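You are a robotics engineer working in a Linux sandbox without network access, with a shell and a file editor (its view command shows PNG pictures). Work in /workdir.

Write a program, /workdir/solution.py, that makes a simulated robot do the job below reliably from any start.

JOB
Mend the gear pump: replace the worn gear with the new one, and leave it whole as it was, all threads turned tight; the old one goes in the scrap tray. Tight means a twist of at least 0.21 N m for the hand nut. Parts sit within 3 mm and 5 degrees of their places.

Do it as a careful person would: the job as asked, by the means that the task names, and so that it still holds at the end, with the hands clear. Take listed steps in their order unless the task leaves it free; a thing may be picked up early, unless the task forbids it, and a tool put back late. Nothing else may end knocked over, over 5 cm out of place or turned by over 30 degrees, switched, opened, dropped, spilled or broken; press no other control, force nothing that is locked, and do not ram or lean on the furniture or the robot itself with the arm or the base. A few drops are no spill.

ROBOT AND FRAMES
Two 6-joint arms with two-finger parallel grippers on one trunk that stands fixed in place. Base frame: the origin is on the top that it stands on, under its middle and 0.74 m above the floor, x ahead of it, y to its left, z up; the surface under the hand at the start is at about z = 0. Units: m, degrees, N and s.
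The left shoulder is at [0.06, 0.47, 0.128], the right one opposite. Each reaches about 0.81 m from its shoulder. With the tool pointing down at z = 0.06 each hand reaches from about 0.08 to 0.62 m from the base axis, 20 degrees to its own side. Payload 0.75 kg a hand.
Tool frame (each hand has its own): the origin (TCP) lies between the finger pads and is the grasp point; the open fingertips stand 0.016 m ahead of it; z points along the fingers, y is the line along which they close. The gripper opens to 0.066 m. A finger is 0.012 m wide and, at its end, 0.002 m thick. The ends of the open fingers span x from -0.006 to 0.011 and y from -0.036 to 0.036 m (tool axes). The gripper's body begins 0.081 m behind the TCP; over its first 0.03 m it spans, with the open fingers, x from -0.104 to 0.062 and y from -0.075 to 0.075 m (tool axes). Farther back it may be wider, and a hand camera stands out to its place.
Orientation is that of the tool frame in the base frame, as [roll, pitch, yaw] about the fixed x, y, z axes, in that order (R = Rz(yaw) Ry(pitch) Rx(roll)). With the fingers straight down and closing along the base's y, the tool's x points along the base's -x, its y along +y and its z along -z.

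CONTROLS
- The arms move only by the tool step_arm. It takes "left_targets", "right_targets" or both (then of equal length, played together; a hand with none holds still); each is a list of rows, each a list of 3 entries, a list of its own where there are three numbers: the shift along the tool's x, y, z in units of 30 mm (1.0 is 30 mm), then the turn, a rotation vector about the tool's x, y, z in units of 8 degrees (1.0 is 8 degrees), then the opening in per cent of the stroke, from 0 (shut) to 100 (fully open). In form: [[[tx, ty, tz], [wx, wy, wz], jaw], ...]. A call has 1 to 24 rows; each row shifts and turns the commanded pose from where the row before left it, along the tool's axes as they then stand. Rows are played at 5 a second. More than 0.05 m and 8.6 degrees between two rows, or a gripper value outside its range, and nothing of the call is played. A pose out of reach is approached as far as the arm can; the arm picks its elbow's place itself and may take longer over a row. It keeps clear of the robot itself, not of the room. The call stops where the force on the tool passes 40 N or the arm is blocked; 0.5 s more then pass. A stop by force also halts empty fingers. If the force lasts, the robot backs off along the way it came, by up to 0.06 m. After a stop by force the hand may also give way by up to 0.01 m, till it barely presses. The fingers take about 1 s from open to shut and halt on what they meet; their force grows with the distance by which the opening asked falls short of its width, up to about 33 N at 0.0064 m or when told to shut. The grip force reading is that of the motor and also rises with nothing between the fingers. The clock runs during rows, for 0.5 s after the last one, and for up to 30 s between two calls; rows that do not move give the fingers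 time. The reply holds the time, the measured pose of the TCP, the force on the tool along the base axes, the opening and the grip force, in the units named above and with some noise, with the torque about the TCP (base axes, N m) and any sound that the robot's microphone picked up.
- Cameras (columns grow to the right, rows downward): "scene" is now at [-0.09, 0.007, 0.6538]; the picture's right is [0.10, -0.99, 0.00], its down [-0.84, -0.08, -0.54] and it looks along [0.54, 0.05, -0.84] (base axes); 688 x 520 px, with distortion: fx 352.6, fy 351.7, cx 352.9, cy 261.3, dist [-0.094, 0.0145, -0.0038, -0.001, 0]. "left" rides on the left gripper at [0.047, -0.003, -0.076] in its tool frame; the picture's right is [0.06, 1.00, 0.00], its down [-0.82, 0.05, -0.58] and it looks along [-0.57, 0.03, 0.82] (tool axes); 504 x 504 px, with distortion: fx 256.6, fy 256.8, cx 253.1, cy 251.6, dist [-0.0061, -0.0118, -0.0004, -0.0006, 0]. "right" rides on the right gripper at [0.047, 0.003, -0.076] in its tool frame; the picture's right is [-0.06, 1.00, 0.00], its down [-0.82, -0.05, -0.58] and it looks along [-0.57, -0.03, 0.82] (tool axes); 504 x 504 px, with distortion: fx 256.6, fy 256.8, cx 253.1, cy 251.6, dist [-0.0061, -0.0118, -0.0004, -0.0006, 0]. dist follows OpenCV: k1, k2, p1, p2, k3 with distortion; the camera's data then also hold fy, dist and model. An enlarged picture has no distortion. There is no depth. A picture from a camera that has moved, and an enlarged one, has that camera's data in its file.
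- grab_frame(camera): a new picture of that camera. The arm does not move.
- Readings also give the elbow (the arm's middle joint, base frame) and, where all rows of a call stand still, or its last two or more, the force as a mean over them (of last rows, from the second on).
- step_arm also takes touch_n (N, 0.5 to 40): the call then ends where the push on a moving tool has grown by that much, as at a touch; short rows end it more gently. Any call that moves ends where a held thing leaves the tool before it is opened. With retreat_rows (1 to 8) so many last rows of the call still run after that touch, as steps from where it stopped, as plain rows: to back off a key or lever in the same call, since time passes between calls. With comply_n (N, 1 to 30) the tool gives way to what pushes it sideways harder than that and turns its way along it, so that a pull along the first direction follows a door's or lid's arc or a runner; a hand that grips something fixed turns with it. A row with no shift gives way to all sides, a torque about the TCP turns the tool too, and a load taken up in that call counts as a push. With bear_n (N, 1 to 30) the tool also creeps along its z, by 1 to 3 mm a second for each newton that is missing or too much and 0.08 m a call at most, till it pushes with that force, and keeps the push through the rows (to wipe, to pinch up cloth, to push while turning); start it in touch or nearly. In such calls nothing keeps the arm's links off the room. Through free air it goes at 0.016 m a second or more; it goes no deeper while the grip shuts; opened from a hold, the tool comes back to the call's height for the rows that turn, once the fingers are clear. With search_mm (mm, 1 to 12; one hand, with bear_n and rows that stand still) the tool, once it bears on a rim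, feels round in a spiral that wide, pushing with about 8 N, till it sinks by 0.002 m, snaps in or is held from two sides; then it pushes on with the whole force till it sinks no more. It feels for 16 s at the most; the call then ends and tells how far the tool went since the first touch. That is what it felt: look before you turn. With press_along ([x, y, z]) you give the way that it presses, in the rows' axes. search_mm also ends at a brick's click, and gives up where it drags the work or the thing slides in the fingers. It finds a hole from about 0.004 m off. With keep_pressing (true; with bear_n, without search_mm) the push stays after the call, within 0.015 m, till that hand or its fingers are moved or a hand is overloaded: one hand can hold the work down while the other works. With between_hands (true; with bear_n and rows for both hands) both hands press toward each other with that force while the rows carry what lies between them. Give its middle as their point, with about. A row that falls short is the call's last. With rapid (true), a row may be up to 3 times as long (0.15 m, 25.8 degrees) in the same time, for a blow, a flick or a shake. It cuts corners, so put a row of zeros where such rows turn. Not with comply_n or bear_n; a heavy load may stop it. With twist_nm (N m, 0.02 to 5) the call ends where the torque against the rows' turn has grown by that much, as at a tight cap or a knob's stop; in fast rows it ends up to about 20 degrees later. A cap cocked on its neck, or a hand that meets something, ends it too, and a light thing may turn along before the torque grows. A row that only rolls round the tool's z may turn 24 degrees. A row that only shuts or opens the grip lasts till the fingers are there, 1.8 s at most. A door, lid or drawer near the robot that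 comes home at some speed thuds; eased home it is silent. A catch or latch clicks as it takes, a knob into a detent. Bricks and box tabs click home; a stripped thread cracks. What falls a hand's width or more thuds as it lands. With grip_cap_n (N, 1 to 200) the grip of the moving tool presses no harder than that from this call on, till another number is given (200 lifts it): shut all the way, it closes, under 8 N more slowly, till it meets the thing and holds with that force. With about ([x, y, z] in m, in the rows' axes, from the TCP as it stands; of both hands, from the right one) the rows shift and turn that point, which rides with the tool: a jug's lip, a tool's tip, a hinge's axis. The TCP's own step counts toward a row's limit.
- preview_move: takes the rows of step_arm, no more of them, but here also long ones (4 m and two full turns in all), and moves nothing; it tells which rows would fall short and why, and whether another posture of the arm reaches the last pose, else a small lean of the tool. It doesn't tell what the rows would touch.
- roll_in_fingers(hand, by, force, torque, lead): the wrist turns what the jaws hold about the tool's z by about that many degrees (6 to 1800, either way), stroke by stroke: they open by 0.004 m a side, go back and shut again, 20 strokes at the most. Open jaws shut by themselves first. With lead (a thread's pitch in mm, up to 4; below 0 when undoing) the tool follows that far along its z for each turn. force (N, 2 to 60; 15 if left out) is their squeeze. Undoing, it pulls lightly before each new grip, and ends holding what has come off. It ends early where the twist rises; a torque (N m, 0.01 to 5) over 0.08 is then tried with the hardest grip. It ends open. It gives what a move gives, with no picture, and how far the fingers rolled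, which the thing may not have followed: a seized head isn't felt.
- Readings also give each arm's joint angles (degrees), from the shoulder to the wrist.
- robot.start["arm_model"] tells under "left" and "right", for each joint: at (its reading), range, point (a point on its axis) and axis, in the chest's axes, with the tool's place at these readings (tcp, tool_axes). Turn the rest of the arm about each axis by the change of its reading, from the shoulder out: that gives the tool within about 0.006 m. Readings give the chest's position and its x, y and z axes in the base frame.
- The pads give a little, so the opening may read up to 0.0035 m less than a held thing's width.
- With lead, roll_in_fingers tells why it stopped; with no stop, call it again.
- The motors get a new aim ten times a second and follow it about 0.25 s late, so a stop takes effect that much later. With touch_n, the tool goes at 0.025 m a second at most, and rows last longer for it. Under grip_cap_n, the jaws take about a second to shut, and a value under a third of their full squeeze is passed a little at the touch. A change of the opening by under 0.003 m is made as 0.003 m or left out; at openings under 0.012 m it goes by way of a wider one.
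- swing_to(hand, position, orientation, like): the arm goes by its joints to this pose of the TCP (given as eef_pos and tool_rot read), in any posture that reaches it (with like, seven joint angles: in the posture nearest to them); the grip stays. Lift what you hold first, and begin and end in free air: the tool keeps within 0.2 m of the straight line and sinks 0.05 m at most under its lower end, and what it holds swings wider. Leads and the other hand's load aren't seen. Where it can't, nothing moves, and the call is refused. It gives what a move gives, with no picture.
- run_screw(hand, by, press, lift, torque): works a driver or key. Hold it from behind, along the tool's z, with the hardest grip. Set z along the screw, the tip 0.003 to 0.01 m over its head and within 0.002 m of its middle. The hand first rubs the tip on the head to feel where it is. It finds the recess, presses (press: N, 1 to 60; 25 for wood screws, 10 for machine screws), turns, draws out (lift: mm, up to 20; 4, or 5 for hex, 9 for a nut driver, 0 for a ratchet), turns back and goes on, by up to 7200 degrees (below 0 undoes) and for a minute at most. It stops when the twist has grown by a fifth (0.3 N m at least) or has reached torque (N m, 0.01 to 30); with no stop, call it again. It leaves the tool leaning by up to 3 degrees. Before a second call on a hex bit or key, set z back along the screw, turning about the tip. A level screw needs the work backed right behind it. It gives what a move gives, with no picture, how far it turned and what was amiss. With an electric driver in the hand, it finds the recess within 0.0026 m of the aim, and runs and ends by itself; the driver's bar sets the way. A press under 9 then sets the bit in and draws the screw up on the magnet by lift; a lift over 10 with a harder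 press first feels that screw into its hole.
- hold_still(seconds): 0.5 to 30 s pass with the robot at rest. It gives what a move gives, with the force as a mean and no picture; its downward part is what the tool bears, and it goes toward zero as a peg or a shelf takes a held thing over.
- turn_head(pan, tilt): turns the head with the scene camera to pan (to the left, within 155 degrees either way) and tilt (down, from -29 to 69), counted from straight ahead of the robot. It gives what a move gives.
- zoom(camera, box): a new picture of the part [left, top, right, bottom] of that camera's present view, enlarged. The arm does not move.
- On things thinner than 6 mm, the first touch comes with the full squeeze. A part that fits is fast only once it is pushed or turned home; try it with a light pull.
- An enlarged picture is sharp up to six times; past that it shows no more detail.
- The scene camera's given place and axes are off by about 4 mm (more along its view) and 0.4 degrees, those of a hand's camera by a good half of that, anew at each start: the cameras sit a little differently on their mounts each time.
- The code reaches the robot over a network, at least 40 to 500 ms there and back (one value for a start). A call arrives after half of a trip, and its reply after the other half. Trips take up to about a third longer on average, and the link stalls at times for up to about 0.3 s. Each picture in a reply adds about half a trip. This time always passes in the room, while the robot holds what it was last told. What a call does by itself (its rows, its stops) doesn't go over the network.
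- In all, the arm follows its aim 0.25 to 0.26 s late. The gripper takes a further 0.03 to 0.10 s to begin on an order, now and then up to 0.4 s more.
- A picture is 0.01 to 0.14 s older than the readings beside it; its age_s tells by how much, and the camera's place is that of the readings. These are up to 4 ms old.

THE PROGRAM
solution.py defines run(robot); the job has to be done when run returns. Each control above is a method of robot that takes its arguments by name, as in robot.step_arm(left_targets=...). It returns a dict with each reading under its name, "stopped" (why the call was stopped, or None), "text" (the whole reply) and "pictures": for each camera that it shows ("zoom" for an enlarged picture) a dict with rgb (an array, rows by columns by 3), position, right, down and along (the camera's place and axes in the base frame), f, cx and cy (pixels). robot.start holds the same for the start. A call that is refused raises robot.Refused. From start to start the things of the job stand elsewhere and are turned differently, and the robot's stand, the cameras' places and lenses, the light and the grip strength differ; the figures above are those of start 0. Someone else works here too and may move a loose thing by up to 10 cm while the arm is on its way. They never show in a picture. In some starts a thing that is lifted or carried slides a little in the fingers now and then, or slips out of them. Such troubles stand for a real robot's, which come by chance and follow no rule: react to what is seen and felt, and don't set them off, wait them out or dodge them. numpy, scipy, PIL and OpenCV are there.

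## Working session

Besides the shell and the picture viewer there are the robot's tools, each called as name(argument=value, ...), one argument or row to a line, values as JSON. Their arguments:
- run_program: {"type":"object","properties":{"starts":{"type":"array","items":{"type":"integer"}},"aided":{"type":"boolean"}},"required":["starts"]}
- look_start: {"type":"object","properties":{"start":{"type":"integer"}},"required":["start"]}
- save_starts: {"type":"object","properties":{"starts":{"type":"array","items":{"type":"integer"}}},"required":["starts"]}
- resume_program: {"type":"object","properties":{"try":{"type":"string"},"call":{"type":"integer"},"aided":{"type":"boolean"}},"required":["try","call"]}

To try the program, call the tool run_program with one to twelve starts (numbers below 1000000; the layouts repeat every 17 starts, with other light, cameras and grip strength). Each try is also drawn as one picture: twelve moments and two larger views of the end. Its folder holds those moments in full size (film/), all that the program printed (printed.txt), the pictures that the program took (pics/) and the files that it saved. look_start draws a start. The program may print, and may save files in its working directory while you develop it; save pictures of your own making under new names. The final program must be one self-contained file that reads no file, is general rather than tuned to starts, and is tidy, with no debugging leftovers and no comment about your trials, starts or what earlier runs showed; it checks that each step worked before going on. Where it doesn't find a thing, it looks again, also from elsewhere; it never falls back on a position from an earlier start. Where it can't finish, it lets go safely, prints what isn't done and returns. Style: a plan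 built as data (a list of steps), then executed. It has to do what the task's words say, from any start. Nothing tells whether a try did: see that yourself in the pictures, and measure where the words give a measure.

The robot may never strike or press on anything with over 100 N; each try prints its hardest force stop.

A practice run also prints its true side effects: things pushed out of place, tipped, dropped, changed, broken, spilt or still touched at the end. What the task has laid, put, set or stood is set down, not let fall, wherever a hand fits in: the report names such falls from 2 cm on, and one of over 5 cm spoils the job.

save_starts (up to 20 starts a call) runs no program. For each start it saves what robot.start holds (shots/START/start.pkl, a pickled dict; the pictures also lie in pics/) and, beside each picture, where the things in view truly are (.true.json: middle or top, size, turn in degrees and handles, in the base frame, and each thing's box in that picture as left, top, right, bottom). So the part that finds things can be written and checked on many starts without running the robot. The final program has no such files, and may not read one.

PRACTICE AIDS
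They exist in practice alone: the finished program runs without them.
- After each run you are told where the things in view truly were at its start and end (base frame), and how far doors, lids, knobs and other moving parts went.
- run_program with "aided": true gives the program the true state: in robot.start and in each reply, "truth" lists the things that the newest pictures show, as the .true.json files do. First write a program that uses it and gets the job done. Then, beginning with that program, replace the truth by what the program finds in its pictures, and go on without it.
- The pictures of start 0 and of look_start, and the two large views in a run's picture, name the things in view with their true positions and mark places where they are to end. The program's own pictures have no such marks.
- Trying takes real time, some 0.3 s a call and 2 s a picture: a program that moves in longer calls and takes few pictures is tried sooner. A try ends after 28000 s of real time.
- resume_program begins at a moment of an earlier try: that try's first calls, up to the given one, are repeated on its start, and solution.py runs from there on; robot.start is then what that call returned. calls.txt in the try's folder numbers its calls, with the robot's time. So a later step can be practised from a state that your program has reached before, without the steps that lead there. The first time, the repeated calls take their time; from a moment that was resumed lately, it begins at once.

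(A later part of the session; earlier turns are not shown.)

```bash
cd /workdir && ls && cat mk && wc -l src/*.py && ls work | head -100
```

```text
__pycache__
mk
pics
runs
shots
solution.py
src
start0
work
#!/bin/bash
# mk [job] : build solution.py (with a job: wrapped for development)
cd /workdir
if [ -z "$1" ]; then cat src/*.py > solution.py; else cat src/*.py work/dev.py work/$1.py > solution.py; fi
python3 -m py_compile solution.py && wc -l solution.py
    82 src/10_geom.py
   164 src/20_solids.py
    68 src/25_parts.py
   264 src/30_view.py
   247 src/40_arm.py
    74 src/50_eye.py
   217 src/55_things.py
   518 src/60_bench.py
   353 src/70_fitter.py
    50 src/90_plan.py
  2037 total
a.png
b.png
ba.py
brief.sh
dev.py
dev_head.py
dims.py
e1.py
e100.py
e101.py
e102.py
e103.py
e104.py
e105.py
e2.py
e3.py
e4.py
e5.py
e6.py
e7.py
e70.py
e71.py
e72.py
e73.py
e8.py
e9.py
e90.py
e91.py
e92.py
fake.py
films.py
fits.py
he.pkl
ident.py
j1.py
j10.py
j11.py
j12.py
j13.py
j14.py
j15.py
j16.py
j2.py
j3.py
j4.py
j5.py
j6.py
j7.py
j8.py
j9.py
leaf.png
lg.sh
lib.py
log.sh
m0.png
m1.png
m2.png
mont.py
parts.png
py
regress.py
show.py
sol_032.py
sol_034.py
sol_039.py
src_019
src_025
src_028
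src_034
src_039
src_043
src_old
state.py
sub.py
t1.py
t10.py
t11.py
t12.py
t2.py
t20.py
t21.py
t22.py
t23.py
t24.py
t25.py
t26.py
t27.py
t28.py
t29.py
t3.py
t30.py
t31.py
t32.py
t33.py
t34.py
t4.py
t40.py
t41.py
t42.py
t43.py
```

```bash
cd /workdir && ./mk && cp solution.py work/sol_051.py && rm -rf work/src_051 && cp -r src work/src_051 && sed -n 1,580p solution.py
```

```text
2037 solution.py
"""Mends the gear pump with the left arm: strips it, swaps the worn gear for the new one and closes it again.

Every part is found by fitting its shape to the edges in a picture. The steps are listed in PLAN, at the end.
"""

from collections import Counter
from contextlib import suppress
from dataclasses import dataclass, field
from itertools import combinations, islice

import cv2
import numpy as np
from scipy import linalg, ndimage
from scipy.spatial.transform import Rotation

MM = 1e-3
DEG = np.pi / 180


# ----------------------------------------------------------------------------
# Poses: 4 x 4 matrices. A twist is a shift followed by a rotation vector.
# ----------------------------------------------------------------------------

def make_pose(position=(0, 0, 0), axes=np.eye(3)):
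    pose = np.eye(4)
    pose[:3, :3], pose[:3, 3] = axes, position
    return pose


def shift(x=0.0, y=0.0, z=0.0):
    return make_pose((x, y, z))


def from_twist(twist):
    return make_pose(twist[:3], Rotation.from_rotvec(twist[3:]).as_matrix())


def to_twist(pose):
    return np.r_[pose[:3, 3], Rotation.from_matrix(pose[:3, :3]).as_rotvec()]


def turn(x=0.0, y=0.0, z=0.0):
    return from_twist([0, 0, 0, x, y, z])


def inv(pose):
    return make_pose(-pose[:3, :3].T @ pose[:3, 3], pose[:3, :3].T)


def apply(pose, points):
    return np.asarray(points) @ pose[:3, :3].T + pose[:3, 3]


def level(position, yaw=0.0):
    """The pose of a thing that stands upright."""
    return shift(*position) @ turn(z=yaw)


def downward(position, yaw=0.0):
    """A tool pose with the fingers down and the camera's side toward yaw."""
    return level(position, yaw) @ turn(x=np.pi)


def yaw_of(pose):
    return np.arctan2(pose[1, 0], pose[0, 0])


def tilt_of(pose):
    return np.arccos(np.clip(pose[2, 2], -1, 1))


def wrap(angle, period=2 * np.pi):
    return (angle + period / 2) % period - period / 2


def norm(vector):
    return np.linalg.norm(vector, axis=-1)


def spread(xy, z, tilt, yaw):
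    """The covariance of a twist, from standard deviations in millimetres and degrees."""
    return np.diag([xy * MM, xy * MM, z * MM, tilt * DEG, tilt * DEG, yaw * DEG]) ** 2


# ----------------------------------------------------------------------------
# Solids: they give the edges to look for and tell what they hide.
# ----------------------------------------------------------------------------

def resample(corners, spacing, closed=True):
    """Evenly spaced points along a polyline, with their tangents."""
    corners = np.asarray(corners, float)
    if closed:
        corners = np.vstack([corners, corners[:1]])
    run = np.r_[0, np.cumsum(norm(np.diff(corners, axis=0)))]
    count = max(int(run[-1] / spacing), 20 if closed else 3)
    at = (np.arange(count) + 0.5) * run[-1] / count

    def along(s):
        return np.column_stack([np.interp(s, run, column) for column in corners.T])

    tangents = along(at + 0.2 * MM) - along(at - 0.2 * MM)
    return along(at), tangents / norm(tangents)[:, None]


def lifted(flat, z):
    return np.column_stack([flat, np.full(len(flat), z)])


class Prism:
    """An upright solid on a rounded rectangle; sizes are given in mm.

    shows names its useful edges: (t)op, (h)oles, (b)ottom and the (s)ides of a cylinder.
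    """

    def __init__(self, length, width, corner, z, at=(0, 0), holes=(), shows='th', spacing=2.0):
        self.core = (np.array([length, width]) / 2 - corner) * MM
        self.corner = corner * MM
        self.bottom, self.top = z[0] * MM, z[1] * MM
        self.at = np.array(at) * MM
        self.holes = [(np.array([x * MM, 0]), bore * MM / 2) for x, bore in holes]
        self.shows = shows
        self.rim = resample(self.outline() + self.at, spacing * MM)
        angles = np.linspace(0, 2 * np.pi, 48, endpoint=False)
        ring = np.column_stack([np.cos(angles), -np.sin(angles)])
        self.hole_rims = [resample(at + radius * ring, 1.2 * MM) for at, radius in self.holes]

    def outline(self):
        arcs = []
        for quarter, signs in enumerate([(1, 1), (-1, 1), (-1, -1), (1, -1)]):
            angles = (quarter + np.linspace(0, 1, 13)) * np.pi / 2
            arcs.append(self.core * signs + self.corner * np.column_stack([np.cos(angles), np.sin(angles)]))
        return np.vstack(arcs)

    def gap(self, flat):
        """How far points lie outside the outline."""
        over = np.abs(flat - self.at) - self.core
        return norm(np.maximum(over, 0)) + np.minimum(over.max(-1), 0) - self.corner

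    def edges(self, eye):
        """Points and tangents of the edges that face the eye."""
        near, far = (self.top, self.bottom) if eye[2] > self.bottom else (self.bottom, self.top)
        flat, tangents = self.rim
        found = []
        for p, t in [self.rim] * ('t' in self.shows) + self.hole_rims * ('h' in self.shows):
            found.append((lifted(p, near), lifted(t, 0)))
        if 'b' in self.shows:
            facing = ((eye[:2] - flat) * tangents[:, ::-1] * [1, -1]).sum(1) / norm(eye - lifted(flat, far))
            wide = facing * abs(near - far) > 1.5 * MM
            found.append((lifted(flat[wide], far), lifted(tangents[wide], 0)))
        for x, y in self.sides(eye):
            found.append(resample([(x, y, self.bottom), (x, y, self.top)], 2.5 * MM, closed=False))
        return found

    def sides(self, eye):
        """Where its upright edges stand."""
        away = eye[:2] - self.at
        if 's' not in self.shows or norm(away) < 2 * self.corner:
            return []
        angles = np.arctan2(away[1], away[0]) + np.array([1, -1]) * np.arccos(self.corner / norm(away))
        return self.at + self.corner * np.column_stack([np.cos(angles), np.sin(angles)])

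    def hides(self, points, eye, margin):
        """Which points have this solid between them and the eye."""
        rise = eye[2] - points[:, 2]
        rise = np.where(np.abs(rise) < 1e-6, 1e-6, rise)
        ends = np.sort((np.array([[self.bottom], [self.top]]) - points[:, 2]) / rise, axis=0)
        beyond = (norm(points[:, :2] - self.at) + norm(self.core) + self.corner) / norm(points[:, :2] - eye[:2])
        first, last = np.maximum(ends[0], 0), np.minimum(ends[1], np.minimum(beyond, 1))
        crossing = np.flatnonzero(last - first > 1e-4)
        parts = np.linspace(first[crossing], last[crossing], 9)[..., None]
        flat = points[crossing, :2] * (1 - parts) + eye[:2] * parts
        gap = self.gap(flat)
        for at, radius in self.holes:
            gap = np.maximum(gap, radius - norm(flat - at))
        hidden = np.zeros(len(points), bool)
        hidden[crossing] = (gap < margin).any(0)
        return hidden


class Cog(Prism):
    """A toothed wheel; flank lists the radius and half width along a tooth."""

    def __init__(self, teeth, flank, z):
        self.teeth, self.flank = teeth, np.array(flank) * MM
        super().__init__(2 * flank[-1][0], 2 * flank[-1][0], flank[-1][0], z, shows='tb', spacing=1.0)
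        self.tips = self.outline().reshape(teeth, -1, 2)[:, len(flank) - 1:len(flank) + 1].reshape(-1, 2)

    def sides(self, eye):
        return self.tips if norm(eye[:2]) > 0.6 * norm(eye) else []

    def hides(self, points, eye, margin):
        return super().hides(points, eye, margin - 1.5 * MM * (margin < 0))

    def outline(self):
        tooth = lifted(np.vstack([self.flank * [1, -1], self.flank[::-1]]), 0)
        return np.vstack([apply(turn(z=2 * np.pi * n / self.teeth), tooth)[:, :2] for n in range(self.teeth)])


class Walls(Prism):
    """A prism that is hollow but for its thin sides."""

    def gap(self, flat):
        return np.abs(super().gap(flat) + 2 * MM) - 2 * MM


def cylinder(diameter, z, at=(0, 0), **more):
    return Prism(diameter, diameter, diameter / 2, z, at, **more)


def visible_edges(shape, pose, others=()):
    """The points and tangents of a shape's edges that nothing hides.

    pose and the poses of the others, (shape, pose) pairs, are in the camera's frame.
    """
    eye = inv(pose)[:3, 3]
    found = [(p, t, np.full(len(p), n)) for n, solid in enumerate(shape) for p, t in solid.edges(eye)]
    points, tangents, owner = (np.concatenate(column) for column in zip(*found))
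    hidden = np.zeros(len(points), bool)
    for n, solid in enumerate(shape):
        own = owner == n
        hidden[own] |= solid.hides(points[own], eye, -0.15 * MM)
        hidden[~own] |= solid.hides(points[~own], eye, 0.4 * MM)
    for other, other_pose in others:
        into = inv(other_pose) @ pose
        for solid in other:
            hidden |= solid.hides(apply(into, points), apply(into, eye), 1.2 * MM)
    return points[~hidden], tangents[~hidden]


def carried(things, motion):
    return [(shape, motion @ pose) for shape, pose in things]


def corners_of(shape, pose):
    return apply(pose, np.vstack([lifted(s.rim[0], z) for s in shape for z in (s.bottom, s.top)]))


def clearance(points, things):
    """The least distance of each set of points from these (shape, pose) pairs."""
    least = np.full(points.shape[:-2], np.inf)
    for shape, pose in things:
        local = apply(inv(pose), points)
        for solid in shape:
            beyond = np.maximum(local[..., 2] - solid.top, solid.bottom - local[..., 2])
            least = np.minimum(least, np.maximum(solid.gap(local[..., :2]), beyond).min(-1))
    return least


# ----------------------------------------------------------------------------
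# The shapes of the things, each upright on its own origin with x along its length
# ----------------------------------------------------------------------------

STROKE = 66 * MM
TIP = 15.6 * MM  # the fingertips, ahead of the TCP

STUDS = (46, -46)
POCKETS = (15.4, -15.4)
STUD_TOP = 94.3 * MM
PUMP = ([Prism(159.6, 89.8, 1, (0, 7.4)),
         Prism(115.8, 57.5, 10.2, (7.4, 47.9), holes=[(x, 40) for x in POCKETS], shows='t', spacing=1.5),
         Prism(25, 92, 1, (16, 40), shows='')]
        + [cylinder(6, (10.3, 11.35), (x, y)) for x in (70, -70) for y in (35, -35)]
        + [cylinder(8, (48, 91), (x, 0), shows='') for x in STUDS]
        + [cylinder(6, (93.5, 94.3), (x, 0)) for x in STUDS])
PLATE_HOLES = [(x, 9.55) for x in STUDS] + [(x, 13.3) for x in POCKETS]
WEAR_PLATE = [Prism(113.85, 47.85, 10, (0, 8), holes=PLATE_HOLES, spacing=1.5)]
BEARING_PLATE = [Prism(113.9, 50.95, 10, (0, 10), holes=PLATE_HOLES, spacing=1.5)]
COVER = [Prism(113.4, 53.5, 9.9, (0, 9), holes=[(x, 10) for x in STUDS], spacing=1.5),
         Prism(42, 22, 3, (9, 21), shows='')]
BOSS_TOP = [Prism(40, 20, 3, (9, 21), shows='t', spacing=1.5)]
NUT = [cylinder(diameter, z, holes=[(0, 8.4)], shows='thbs', spacing=1.2)
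       for diameter, z in [(28.6, (5, 17.2)), (18, (0, 5))]]
GEAR = [Cog(10, [(10.75, 1.85), (13.6, 2.16), (15.8, 1.81), (17.7, 0.67)], (13.6, 32.4)),
        cylinder(12, (32.4, 48.3), shows='tbs', spacing=1.2), cylinder(9, (48.3, 50)),
        cylinder(12, (1.7, 13.6), shows='tbs', spacing=1.2), cylinder(9, (0, 1.7))]
TRAY = [Walls(129, 109.6, 9.5, (0, 35), spacing=3)]
FULL_TRAY = [Prism(129, 109.6, 9.5, (-20, 35))]
ROBOT_POST = [cylinder(110, (0, 700))]
ARM_FOOT = [cylinder(220, (0, 15)), cylinder(150, (15, 150))]


class Fingers:
    """The outline of the fingers as the hand's camera sees it, in the tool's frame."""

    INNER_ROOT, TIP_BACK, TIP_FRONT = (-17.44, 4.56, -30), (-1.06, 0, 15.37), (8.94, 0, 15.33)
    TIP_OUTER, OUTER_ROOT = (8.94, 1.69, 15.33), (13.93, 12.94, -10)
    SHADOW = [(-28.3, 7.6, -60), TIP_BACK, TIP_FRONT, TIP_OUTER, (15.9, 17.4, -20),
              (15.9, 90, -20), (-28.3, 90, -60)]

    def __init__(self, opening):
        self.half = opening / 2 - 0.07 * MM

    def place(self, corners, side):
        return (np.array(corners) * MM + [0, self.half, 0]) * [1, side, 1]

    def edges(self, eye):
        lines = [(self.INNER_ROOT, self.TIP_BACK), (self.TIP_BACK, self.TIP_FRONT),
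                 (self.TIP_OUTER, self.OUTER_ROOT)]
        return [resample(self.place(line, side), MM, closed=False) for line in lines for side in (1, -1)]

    def hides(self, points, eye, margin):
        return np.zeros(len(points), bool)


HAND_BODY = np.array([(x, y, z) for x in np.linspace(-0.104, 0.062, 9) for y in np.linspace(-0.075, 0.075, 7)
                      for z in (-0.081, -0.111)]
                     + [(0.05 * np.cos(n), 0.05 * np.sin(n), z) for n in range(6) for z in (-0.17, -0.23)])


def finger_points(opening):
    """Points on the outside of the fingers, in the tool's frame."""
    return np.array([(x, side * y, TIP - rise) for rise in np.arange(0, 91, 10) * MM for side in (1, -1)
                     for x in (-1 * MM - 0.36 * rise, 4 * MM, 9 * MM + 0.2 * rise)
                     for y in (opening / 2, opening / 2 + 2 * MM + 0.45 * rise)])


# ----------------------------------------------------------------------------
# Pictures, and fitting shapes to their edges
# ----------------------------------------------------------------------------

class View:
    """A picture with its lens. pose is the camera's place in the base frame."""

    def __init__(self, picture, mat=np.zeros(3)):
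        self.mat = mat
        self.rgb = cv2.GaussianBlur(np.asarray(picture['rgb'], np.float32), (0, 0), 0.7)
        self.focal = np.array([picture['f'], picture.get('fy', picture['f'])])
        self.centre = np.array([picture['cx'], picture['cy']])
        self.dist = np.asarray(picture.get('dist', np.zeros(5)), float)
        self.size = np.array(self.rgb.shape[1::-1])
        axes = np.column_stack([picture['right'], picture['down'], picture['along']])
        self.pose = make_pose(picture['position'], Rotation.from_matrix(axes).as_matrix())
        self.blocked = np.zeros(self.rgb.shape[:2], np.uint8)

    def project(self, points):
        """Pixels of points given in the camera's frame."""
        depth = np.maximum(points[..., 2], 1e-3)
        x, y = np.clip(points[..., 0] / depth, -1.4, 1.4), np.clip(points[..., 1] / depth, -1.4, 1.4)
        k1, k2, p1, p2, k3 = self.dist
        r2 = x * x + y * y
        gain = 1 + r2 * (k1 + r2 * (k2 + r2 * k3))
        bent = np.stack([x * gain + 2 * p1 * x * y + p2 * (r2 + 2 * x * x),
                         y * gain + 2 * p2 * x * y + p1 * (r2 + 2 * y * y)], -1)
        return bent * self.focal + self.centre

    def pixels_of(self, points):
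        """Pixels of points given in the base frame."""
        return self.project(apply(inv(self.pose), points))

    def shows(self, pixels, border=4):
        inside = ((pixels >= border) & (pixels <= self.size - 1 - border)).all(-1)
        index = np.clip(np.rint(pixels), 0, self.size - 1).astype(int)
        return inside & (self.blocked[index[..., 1], index[..., 0]] == 0)

    def colours(self, pixels):
        return cv2.remap(self.rgb, pixels.astype(np.float32), None, cv2.INTER_LINEAR,
                         borderMode=cv2.BORDER_REPLICATE)

    def tints(self, pixels):
        """Warmth, greenness and brightness beyond the mat's for a table of pixels; NaN where unseen."""
        red, green, blue = np.moveaxis(np.log(self.colours(pixels) + 4), -1, 0)
        tints = np.stack([red - blue, green - (red + blue) / 2, (red + green + blue) / 3], -1)
        return np.where(self.shows(pixels)[..., None], tints - self.mat, np.nan)

    def slid(self, point, pixels):
        """The level shift that moves a point of the camera's frame by so many pixels."""
        ray, up = point + np.r_[pixels / self.focal * point[2], 0], self.pose[2, :3]
        return shift(*ray * (point @ up) / (ray @ up) - point)

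    def steps_across(self, pixels, normals, reach):
        """Offsets and strengths of the colour steps along each normal."""
        offsets = np.arange(-reach - 1, reach + 1.01, 0.5)
        strips = self.colours(pixels[:, None] + offsets[:, None] * normals[:, None])
        slope = ndimage.gaussian_filter1d(norm(strips[:, 2:] - strips[:, :-2]), 0.8, axis=1)
        left, middle, right = slope[:, :-2], slope[:, 1:-1], slope[:, 2:]
        beside = ndimage.maximum_filter1d(middle, 13, axis=1)
        peak = (middle > left) & (middle >= right) & (middle > 3.5) & (middle > 0.25 * beside)
        refined = 0.25 * (left - right) / np.minimum(left - 2 * middle + right, -1e-6)
        return offsets[2:-2] + np.where(peak, refined, 0), np.where(peak, middle, 0)


@dataclass
class Fit:
    pose: np.ndarray         # of the shape, in the camera's frame
    support: float           # share of its visible edges that were found
    count: int               # number of edge points found
    information: np.ndarray  # inverse covariance of a twist in the shape's frame

    @property
    def evidence(self):
        """By how many the edge points that were found outnumber those that were not."""
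        return self.count * (2 - 1 / max(self.support, 0.01))


def edges_in(view, shape, pose, others):
    """The edge points of a shape that a picture shows apart from each other, their pixels and their normals."""
    points, tangents = visible_edges(shape, pose, others)
    pixels = view.project(apply(pose, points))
    ahead = view.project(apply(pose, points + tangents * 0.1 * MM)) - pixels
    normals = ahead[:, ::-1] * [-1, 1] / np.maximum(norm(ahead), 1e-9)[:, None]
    cell = view.focal[0] / norm(pose[:3, 3]) * 0.8 * MM
    kept = np.unique(np.rint(pixels / cell), axis=0, return_index=True)[1]
    return points[kept], pixels[kept], normals[kept]


def fit_edges(view, shape, guess, doubt, others=(), reaches=(8, 5, 3, 2, 1.5), start=None, glare=0.001):
    """Moves a shape from its guessed pose in the camera's frame onto the picture's edges.

    doubt is the guess's covariance; glare is by how many pixels all edges may seem to swell.
    reaches are in pixels, or in steps of 0.3 mm where the picture is finer than the shapes are true.
    """
    pose, swell = guess if start is None else start, 0.0
    prior = linalg.block_diag(np.linalg.inv(doubt), glare ** -2)
    nudges = [from_twist(row) for row in np.eye(6) * 1e-5]
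    per_mm = view.focal[0] / norm(pose[:3, 3]) * MM
    for reach in np.multiply(reaches, max(1, 0.3 * per_mm)):
        edges = edges_in(view, shape, pose, carried(others, pose @ inv(guess)))
        points, pixels, normals = (column[view.shows(edges[1])] for column in edges)
        if len(points) < 12:
            return Fit(guess, 0.0, 0, np.zeros((6, 6)))
        offsets, strength = view.steps_across(pixels, normals, int(reach) + 3)
        merit = strength / (strength + 12)

        def travel(to):
            return ((view.project(apply(to, points)) - pixels) * normals).sum(1)

        slopes = np.column_stack([travel(pose @ nudge) * 1e5 for nudge in nudges] + [np.ones(len(points))])
        each = np.arange(len(points))
        for width in (reach * 0.8, reach * 0.6, reach * 0.45):
            misses = offsets - travel(pose)[:, None] - swell
            liking = merit * np.exp(-0.5 * (misses / width) ** 2)
            best = liking.argmax(1)
            miss, weight = misses[each, best], liking[each, best] / width ** 2
            information = slopes.T @ (slopes * weight[:, None])
            pull = slopes.T @ (weight * miss) - prior @ np.r_[to_twist(inv(guess) @ pose), swell]
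            step = np.linalg.solve(information + prior, pull)
            pose, swell = pose @ from_twist(step[:6]), swell + step[6]
    found = (np.abs(miss) < max(0.9, 0.45 * per_mm)) & (weight > 0)
    return Fit(pose, found.mean(), int(found.sum()), information[:6, :6])


def best_alignment(view, shape, guesses, reach, others=()):
    """The guess that meets the most edges when slid at its height by up to reach pixels, and where to."""
    soft = cv2.GaussianBlur(view.rgb, (0, 0), 1.0)
    across, down = cv2.Sobel(soft, -1, 1, 0) / 8, cv2.Sobel(soft, -1, 0, 1) / 8
    maps = []
    for angle in np.arange(8) * np.pi / 8:
        c, s = np.float32(np.cos(angle)), np.float32(np.sin(angle))
        step = np.maximum(norm(across * c + down * s) - 1.5 * norm(down * c - across * s), 0)
        step = np.where(view.blocked, 0, step / (step + 8))
        maps.append(np.pad(cv2.GaussianBlur(cv2.dilate(step, np.ones((3, 3))), (0, 0), 1.0), reach))
    ranked = []
    for guess in guesses:
        points, pixels, normals = edges_in(view, shape, guess, others)
        inside = ((pixels >= 0) & (pixels <= view.size - 1)).all(1)
        ways = np.rint(np.arctan2(normals[:, 1], normals[:, 0]) * 8 / np.pi).astype(int) % 8
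        score = np.zeros((2 * reach + 1, 2 * reach + 1), np.float32)
        for (u, v), way in zip(np.rint(pixels[inside]).astype(int), ways[inside]):
            score += maps[way][v:v + 2 * reach + 1, u:u + 2 * reach + 1]
        slide = np.array(cv2.minMaxLoc(score)[3]) - reach
        middle = apply(guess, points).mean(0) if len(points) else guess[:3, 3]
        ranked.append((score.max() / (inside.sum() + 10), guess, view.slid(middle, slide) @ guess))
    return max(ranked, key=lambda entry: entry[0])[1:]


def find_shape(view, shape, guesses, slack, doubt, others=(), **options):
    """Fits a shape that is within slack, sideways, of one of these poses of the base frame."""
    guesses = [inv(view.pose) @ guess for guess in guesses]
    reach = int(np.clip(slack * view.focal[0] / guesses[0][2, 3], 4, 110))
    guess, start = best_alignment(view, shape, guesses, reach, others)
    if reach > 20:
        up = start[:3, :3].T @ view.pose[2, :3]
        turns = [start @ turn(*up * k * DEG) for k in (0, -2, 2)]
        start = best_alignment(view, shape, turns, 12, carried(others, start @ inv(guess)))[1]
    return fit_edges(view, shape, guess, doubt, others, start=start, **options)


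# ----------------------------------------------------------------------------
# Colours, each told by how it differs from the mat in the same camera
# ----------------------------------------------------------------------------

@dataclass
class Colour:
    warmth: float
    green: float
    darkest: float
    brightest: float
    play: float

    def likeness(self, tints):
        warmth, green, brightness = np.moveaxis(tints, -1, 0)
        shade = brightness - np.clip(brightness, self.darkest, self.brightest)
        off = ((warmth - self.warmth) ** 2 + 3 * (green - self.green) ** 2) / self.play ** 2 + (shade / 0.15) ** 2
        return np.nan_to_num(np.exp(-0.5 * off))


MAT = Colour(0, 0, -0.5, 0.5, 0.1)
BLACK = Colour(0.28, -0.02, -2.0, -0.35, 0.11)
STEEL = Colour(0.31, -0.01, -0.25, 1.2, 0.11)
WHITE = Colour(0.31, 0, -0.15, 1.2, 0.11)
BRONZE = Colour(1.06, 0.08, -0.8, 0.7, 0.22)
BRASS = Colour(0.56, 0.04, -0.3, 0.8, 0.11)
BROWN = Colour(0.65, -0.02, -1.4, -0.4, 0.14)
PAPER = Colour(0.33, 0, 0.45, 2, 0.15)
RED = Colour(1.12, -0.41, -0.6, 0.3, 0.3)

CELL = 3 * MM
AREA = np.stack(np.meshgrid(np.arange(-0.09, 0.6, CELL), np.arange(-0.12, 0.63, CELL), indexing='ij'), -1)


def tints_over(view, height):
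    """The colours of the left arm's area, as if all that is seen lay at this height."""
    return view.tints(view.pixels_of(np.dstack([AREA, np.full(AREA.shape[:2], height)])))


def filled(size, corners):
    """A table that is true between these corners, given by column and row."""
    hull = cv2.convexHull(np.ascontiguousarray(np.rint(corners * 16), np.int32))
    return cv2.fillConvexPoly(np.zeros(size, np.uint8), hull, 1, shift=4) > 0


def covered(points):
    """The cells of the area that lie between these points."""
    return filled(AREA.shape[:2], ((points[:, :2] - AREA[0, 0]) / CELL)[:, ::-1])


def depth_in(cells):
    """How far each cell of the area lies inside these."""
    return ndimage.distance_transform_edt(np.pad(cells, 1))[1:-1, 1:-1] * CELL


def value_at(table, points):
    """Looks points up in a table over the area."""
    cells = (points[..., :2] - AREA[0, 0]) / CELL
    return ndimage.map_coordinates(table, np.moveaxis(cells, -1, 0), order=0, mode='nearest')


def mat_tint(view):
    """The colour of the mat, which is the largest and bluest thing in view."""
    tints = tints_over(view, 0).reshape(-1, 3)
    tints = tints[np.isfinite(tints[:, 0])]
    return np.median(tints[np.abs(tints[:, 0] - np.percentile(tints[:, 0], 20)) < 0.1], axis=0)


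def patches(view, colour, size, height):
    """The places and strengths of patches with this colour and size, the clearest first."""
    likeness = colour.likeness(tints_over(view, height))
    middle, around = (ndimage.gaussian_filter(likeness, size / CELL * part) for part in (0.3, 0.7))
    score = middle - around
    peaks = (score == ndimage.maximum_filter(score, int(size / CELL))) & (score > 0.06)
    order = np.argsort(-score[peaks])
    return list(zip(AREA[peaks][order], score[peaks][order]))


def best_outlines(view, shape, colour, guesses, slack):
    """Guesses that each lean another way, slid by up to slack so that their outline covers the colour; the best first.

    The shape's first solid has that colour; the others may be of steel.
    """
    reach = 12
    step = max(2, slack * view.focal[0] / norm((guesses[0] - view.pose)[:3, 3]) / reach)
    tints = view.tints(np.dstack(np.meshgrid(*(np.arange(0, size, step) for size in view.size))))
    own = colour.likeness(tints)
    gains = [np.pad((np.minimum(likeness, 0.4) - 0.2) * np.isfinite(tints[..., 0]), reach).astype(np.float32)
             for likeness in (own, np.maximum(own, STEEL.likeness(tints)))]
    ranked = []
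    for guess in guesses:
        body, *more = (filled(own.shape, view.pixels_of(corners_of([solid], guess)) / step) for solid in shape)
        masks = body, np.any([body] + more, 0) & ~body
        score = sum(cv2.matchTemplate(gain, mask.astype(np.float32), cv2.TM_CCORR) for gain, mask in zip(gains, masks))
        slide = (np.array(cv2.minMaxLoc(score)[3]) - reach) * step
        seen = inv(view.pose) @ guess
        ranked.append((score.max(), view.pose @ view.slid(seen[:3, 3], slide) @ seen))
    best = []
    for _, pose in sorted(ranked, key=lambda entry: -entry[0]):
        if all(tilt_of(inv(pose) @ other) > 12 * DEG for other in best):
            best.append(pose)
            yield pose
```

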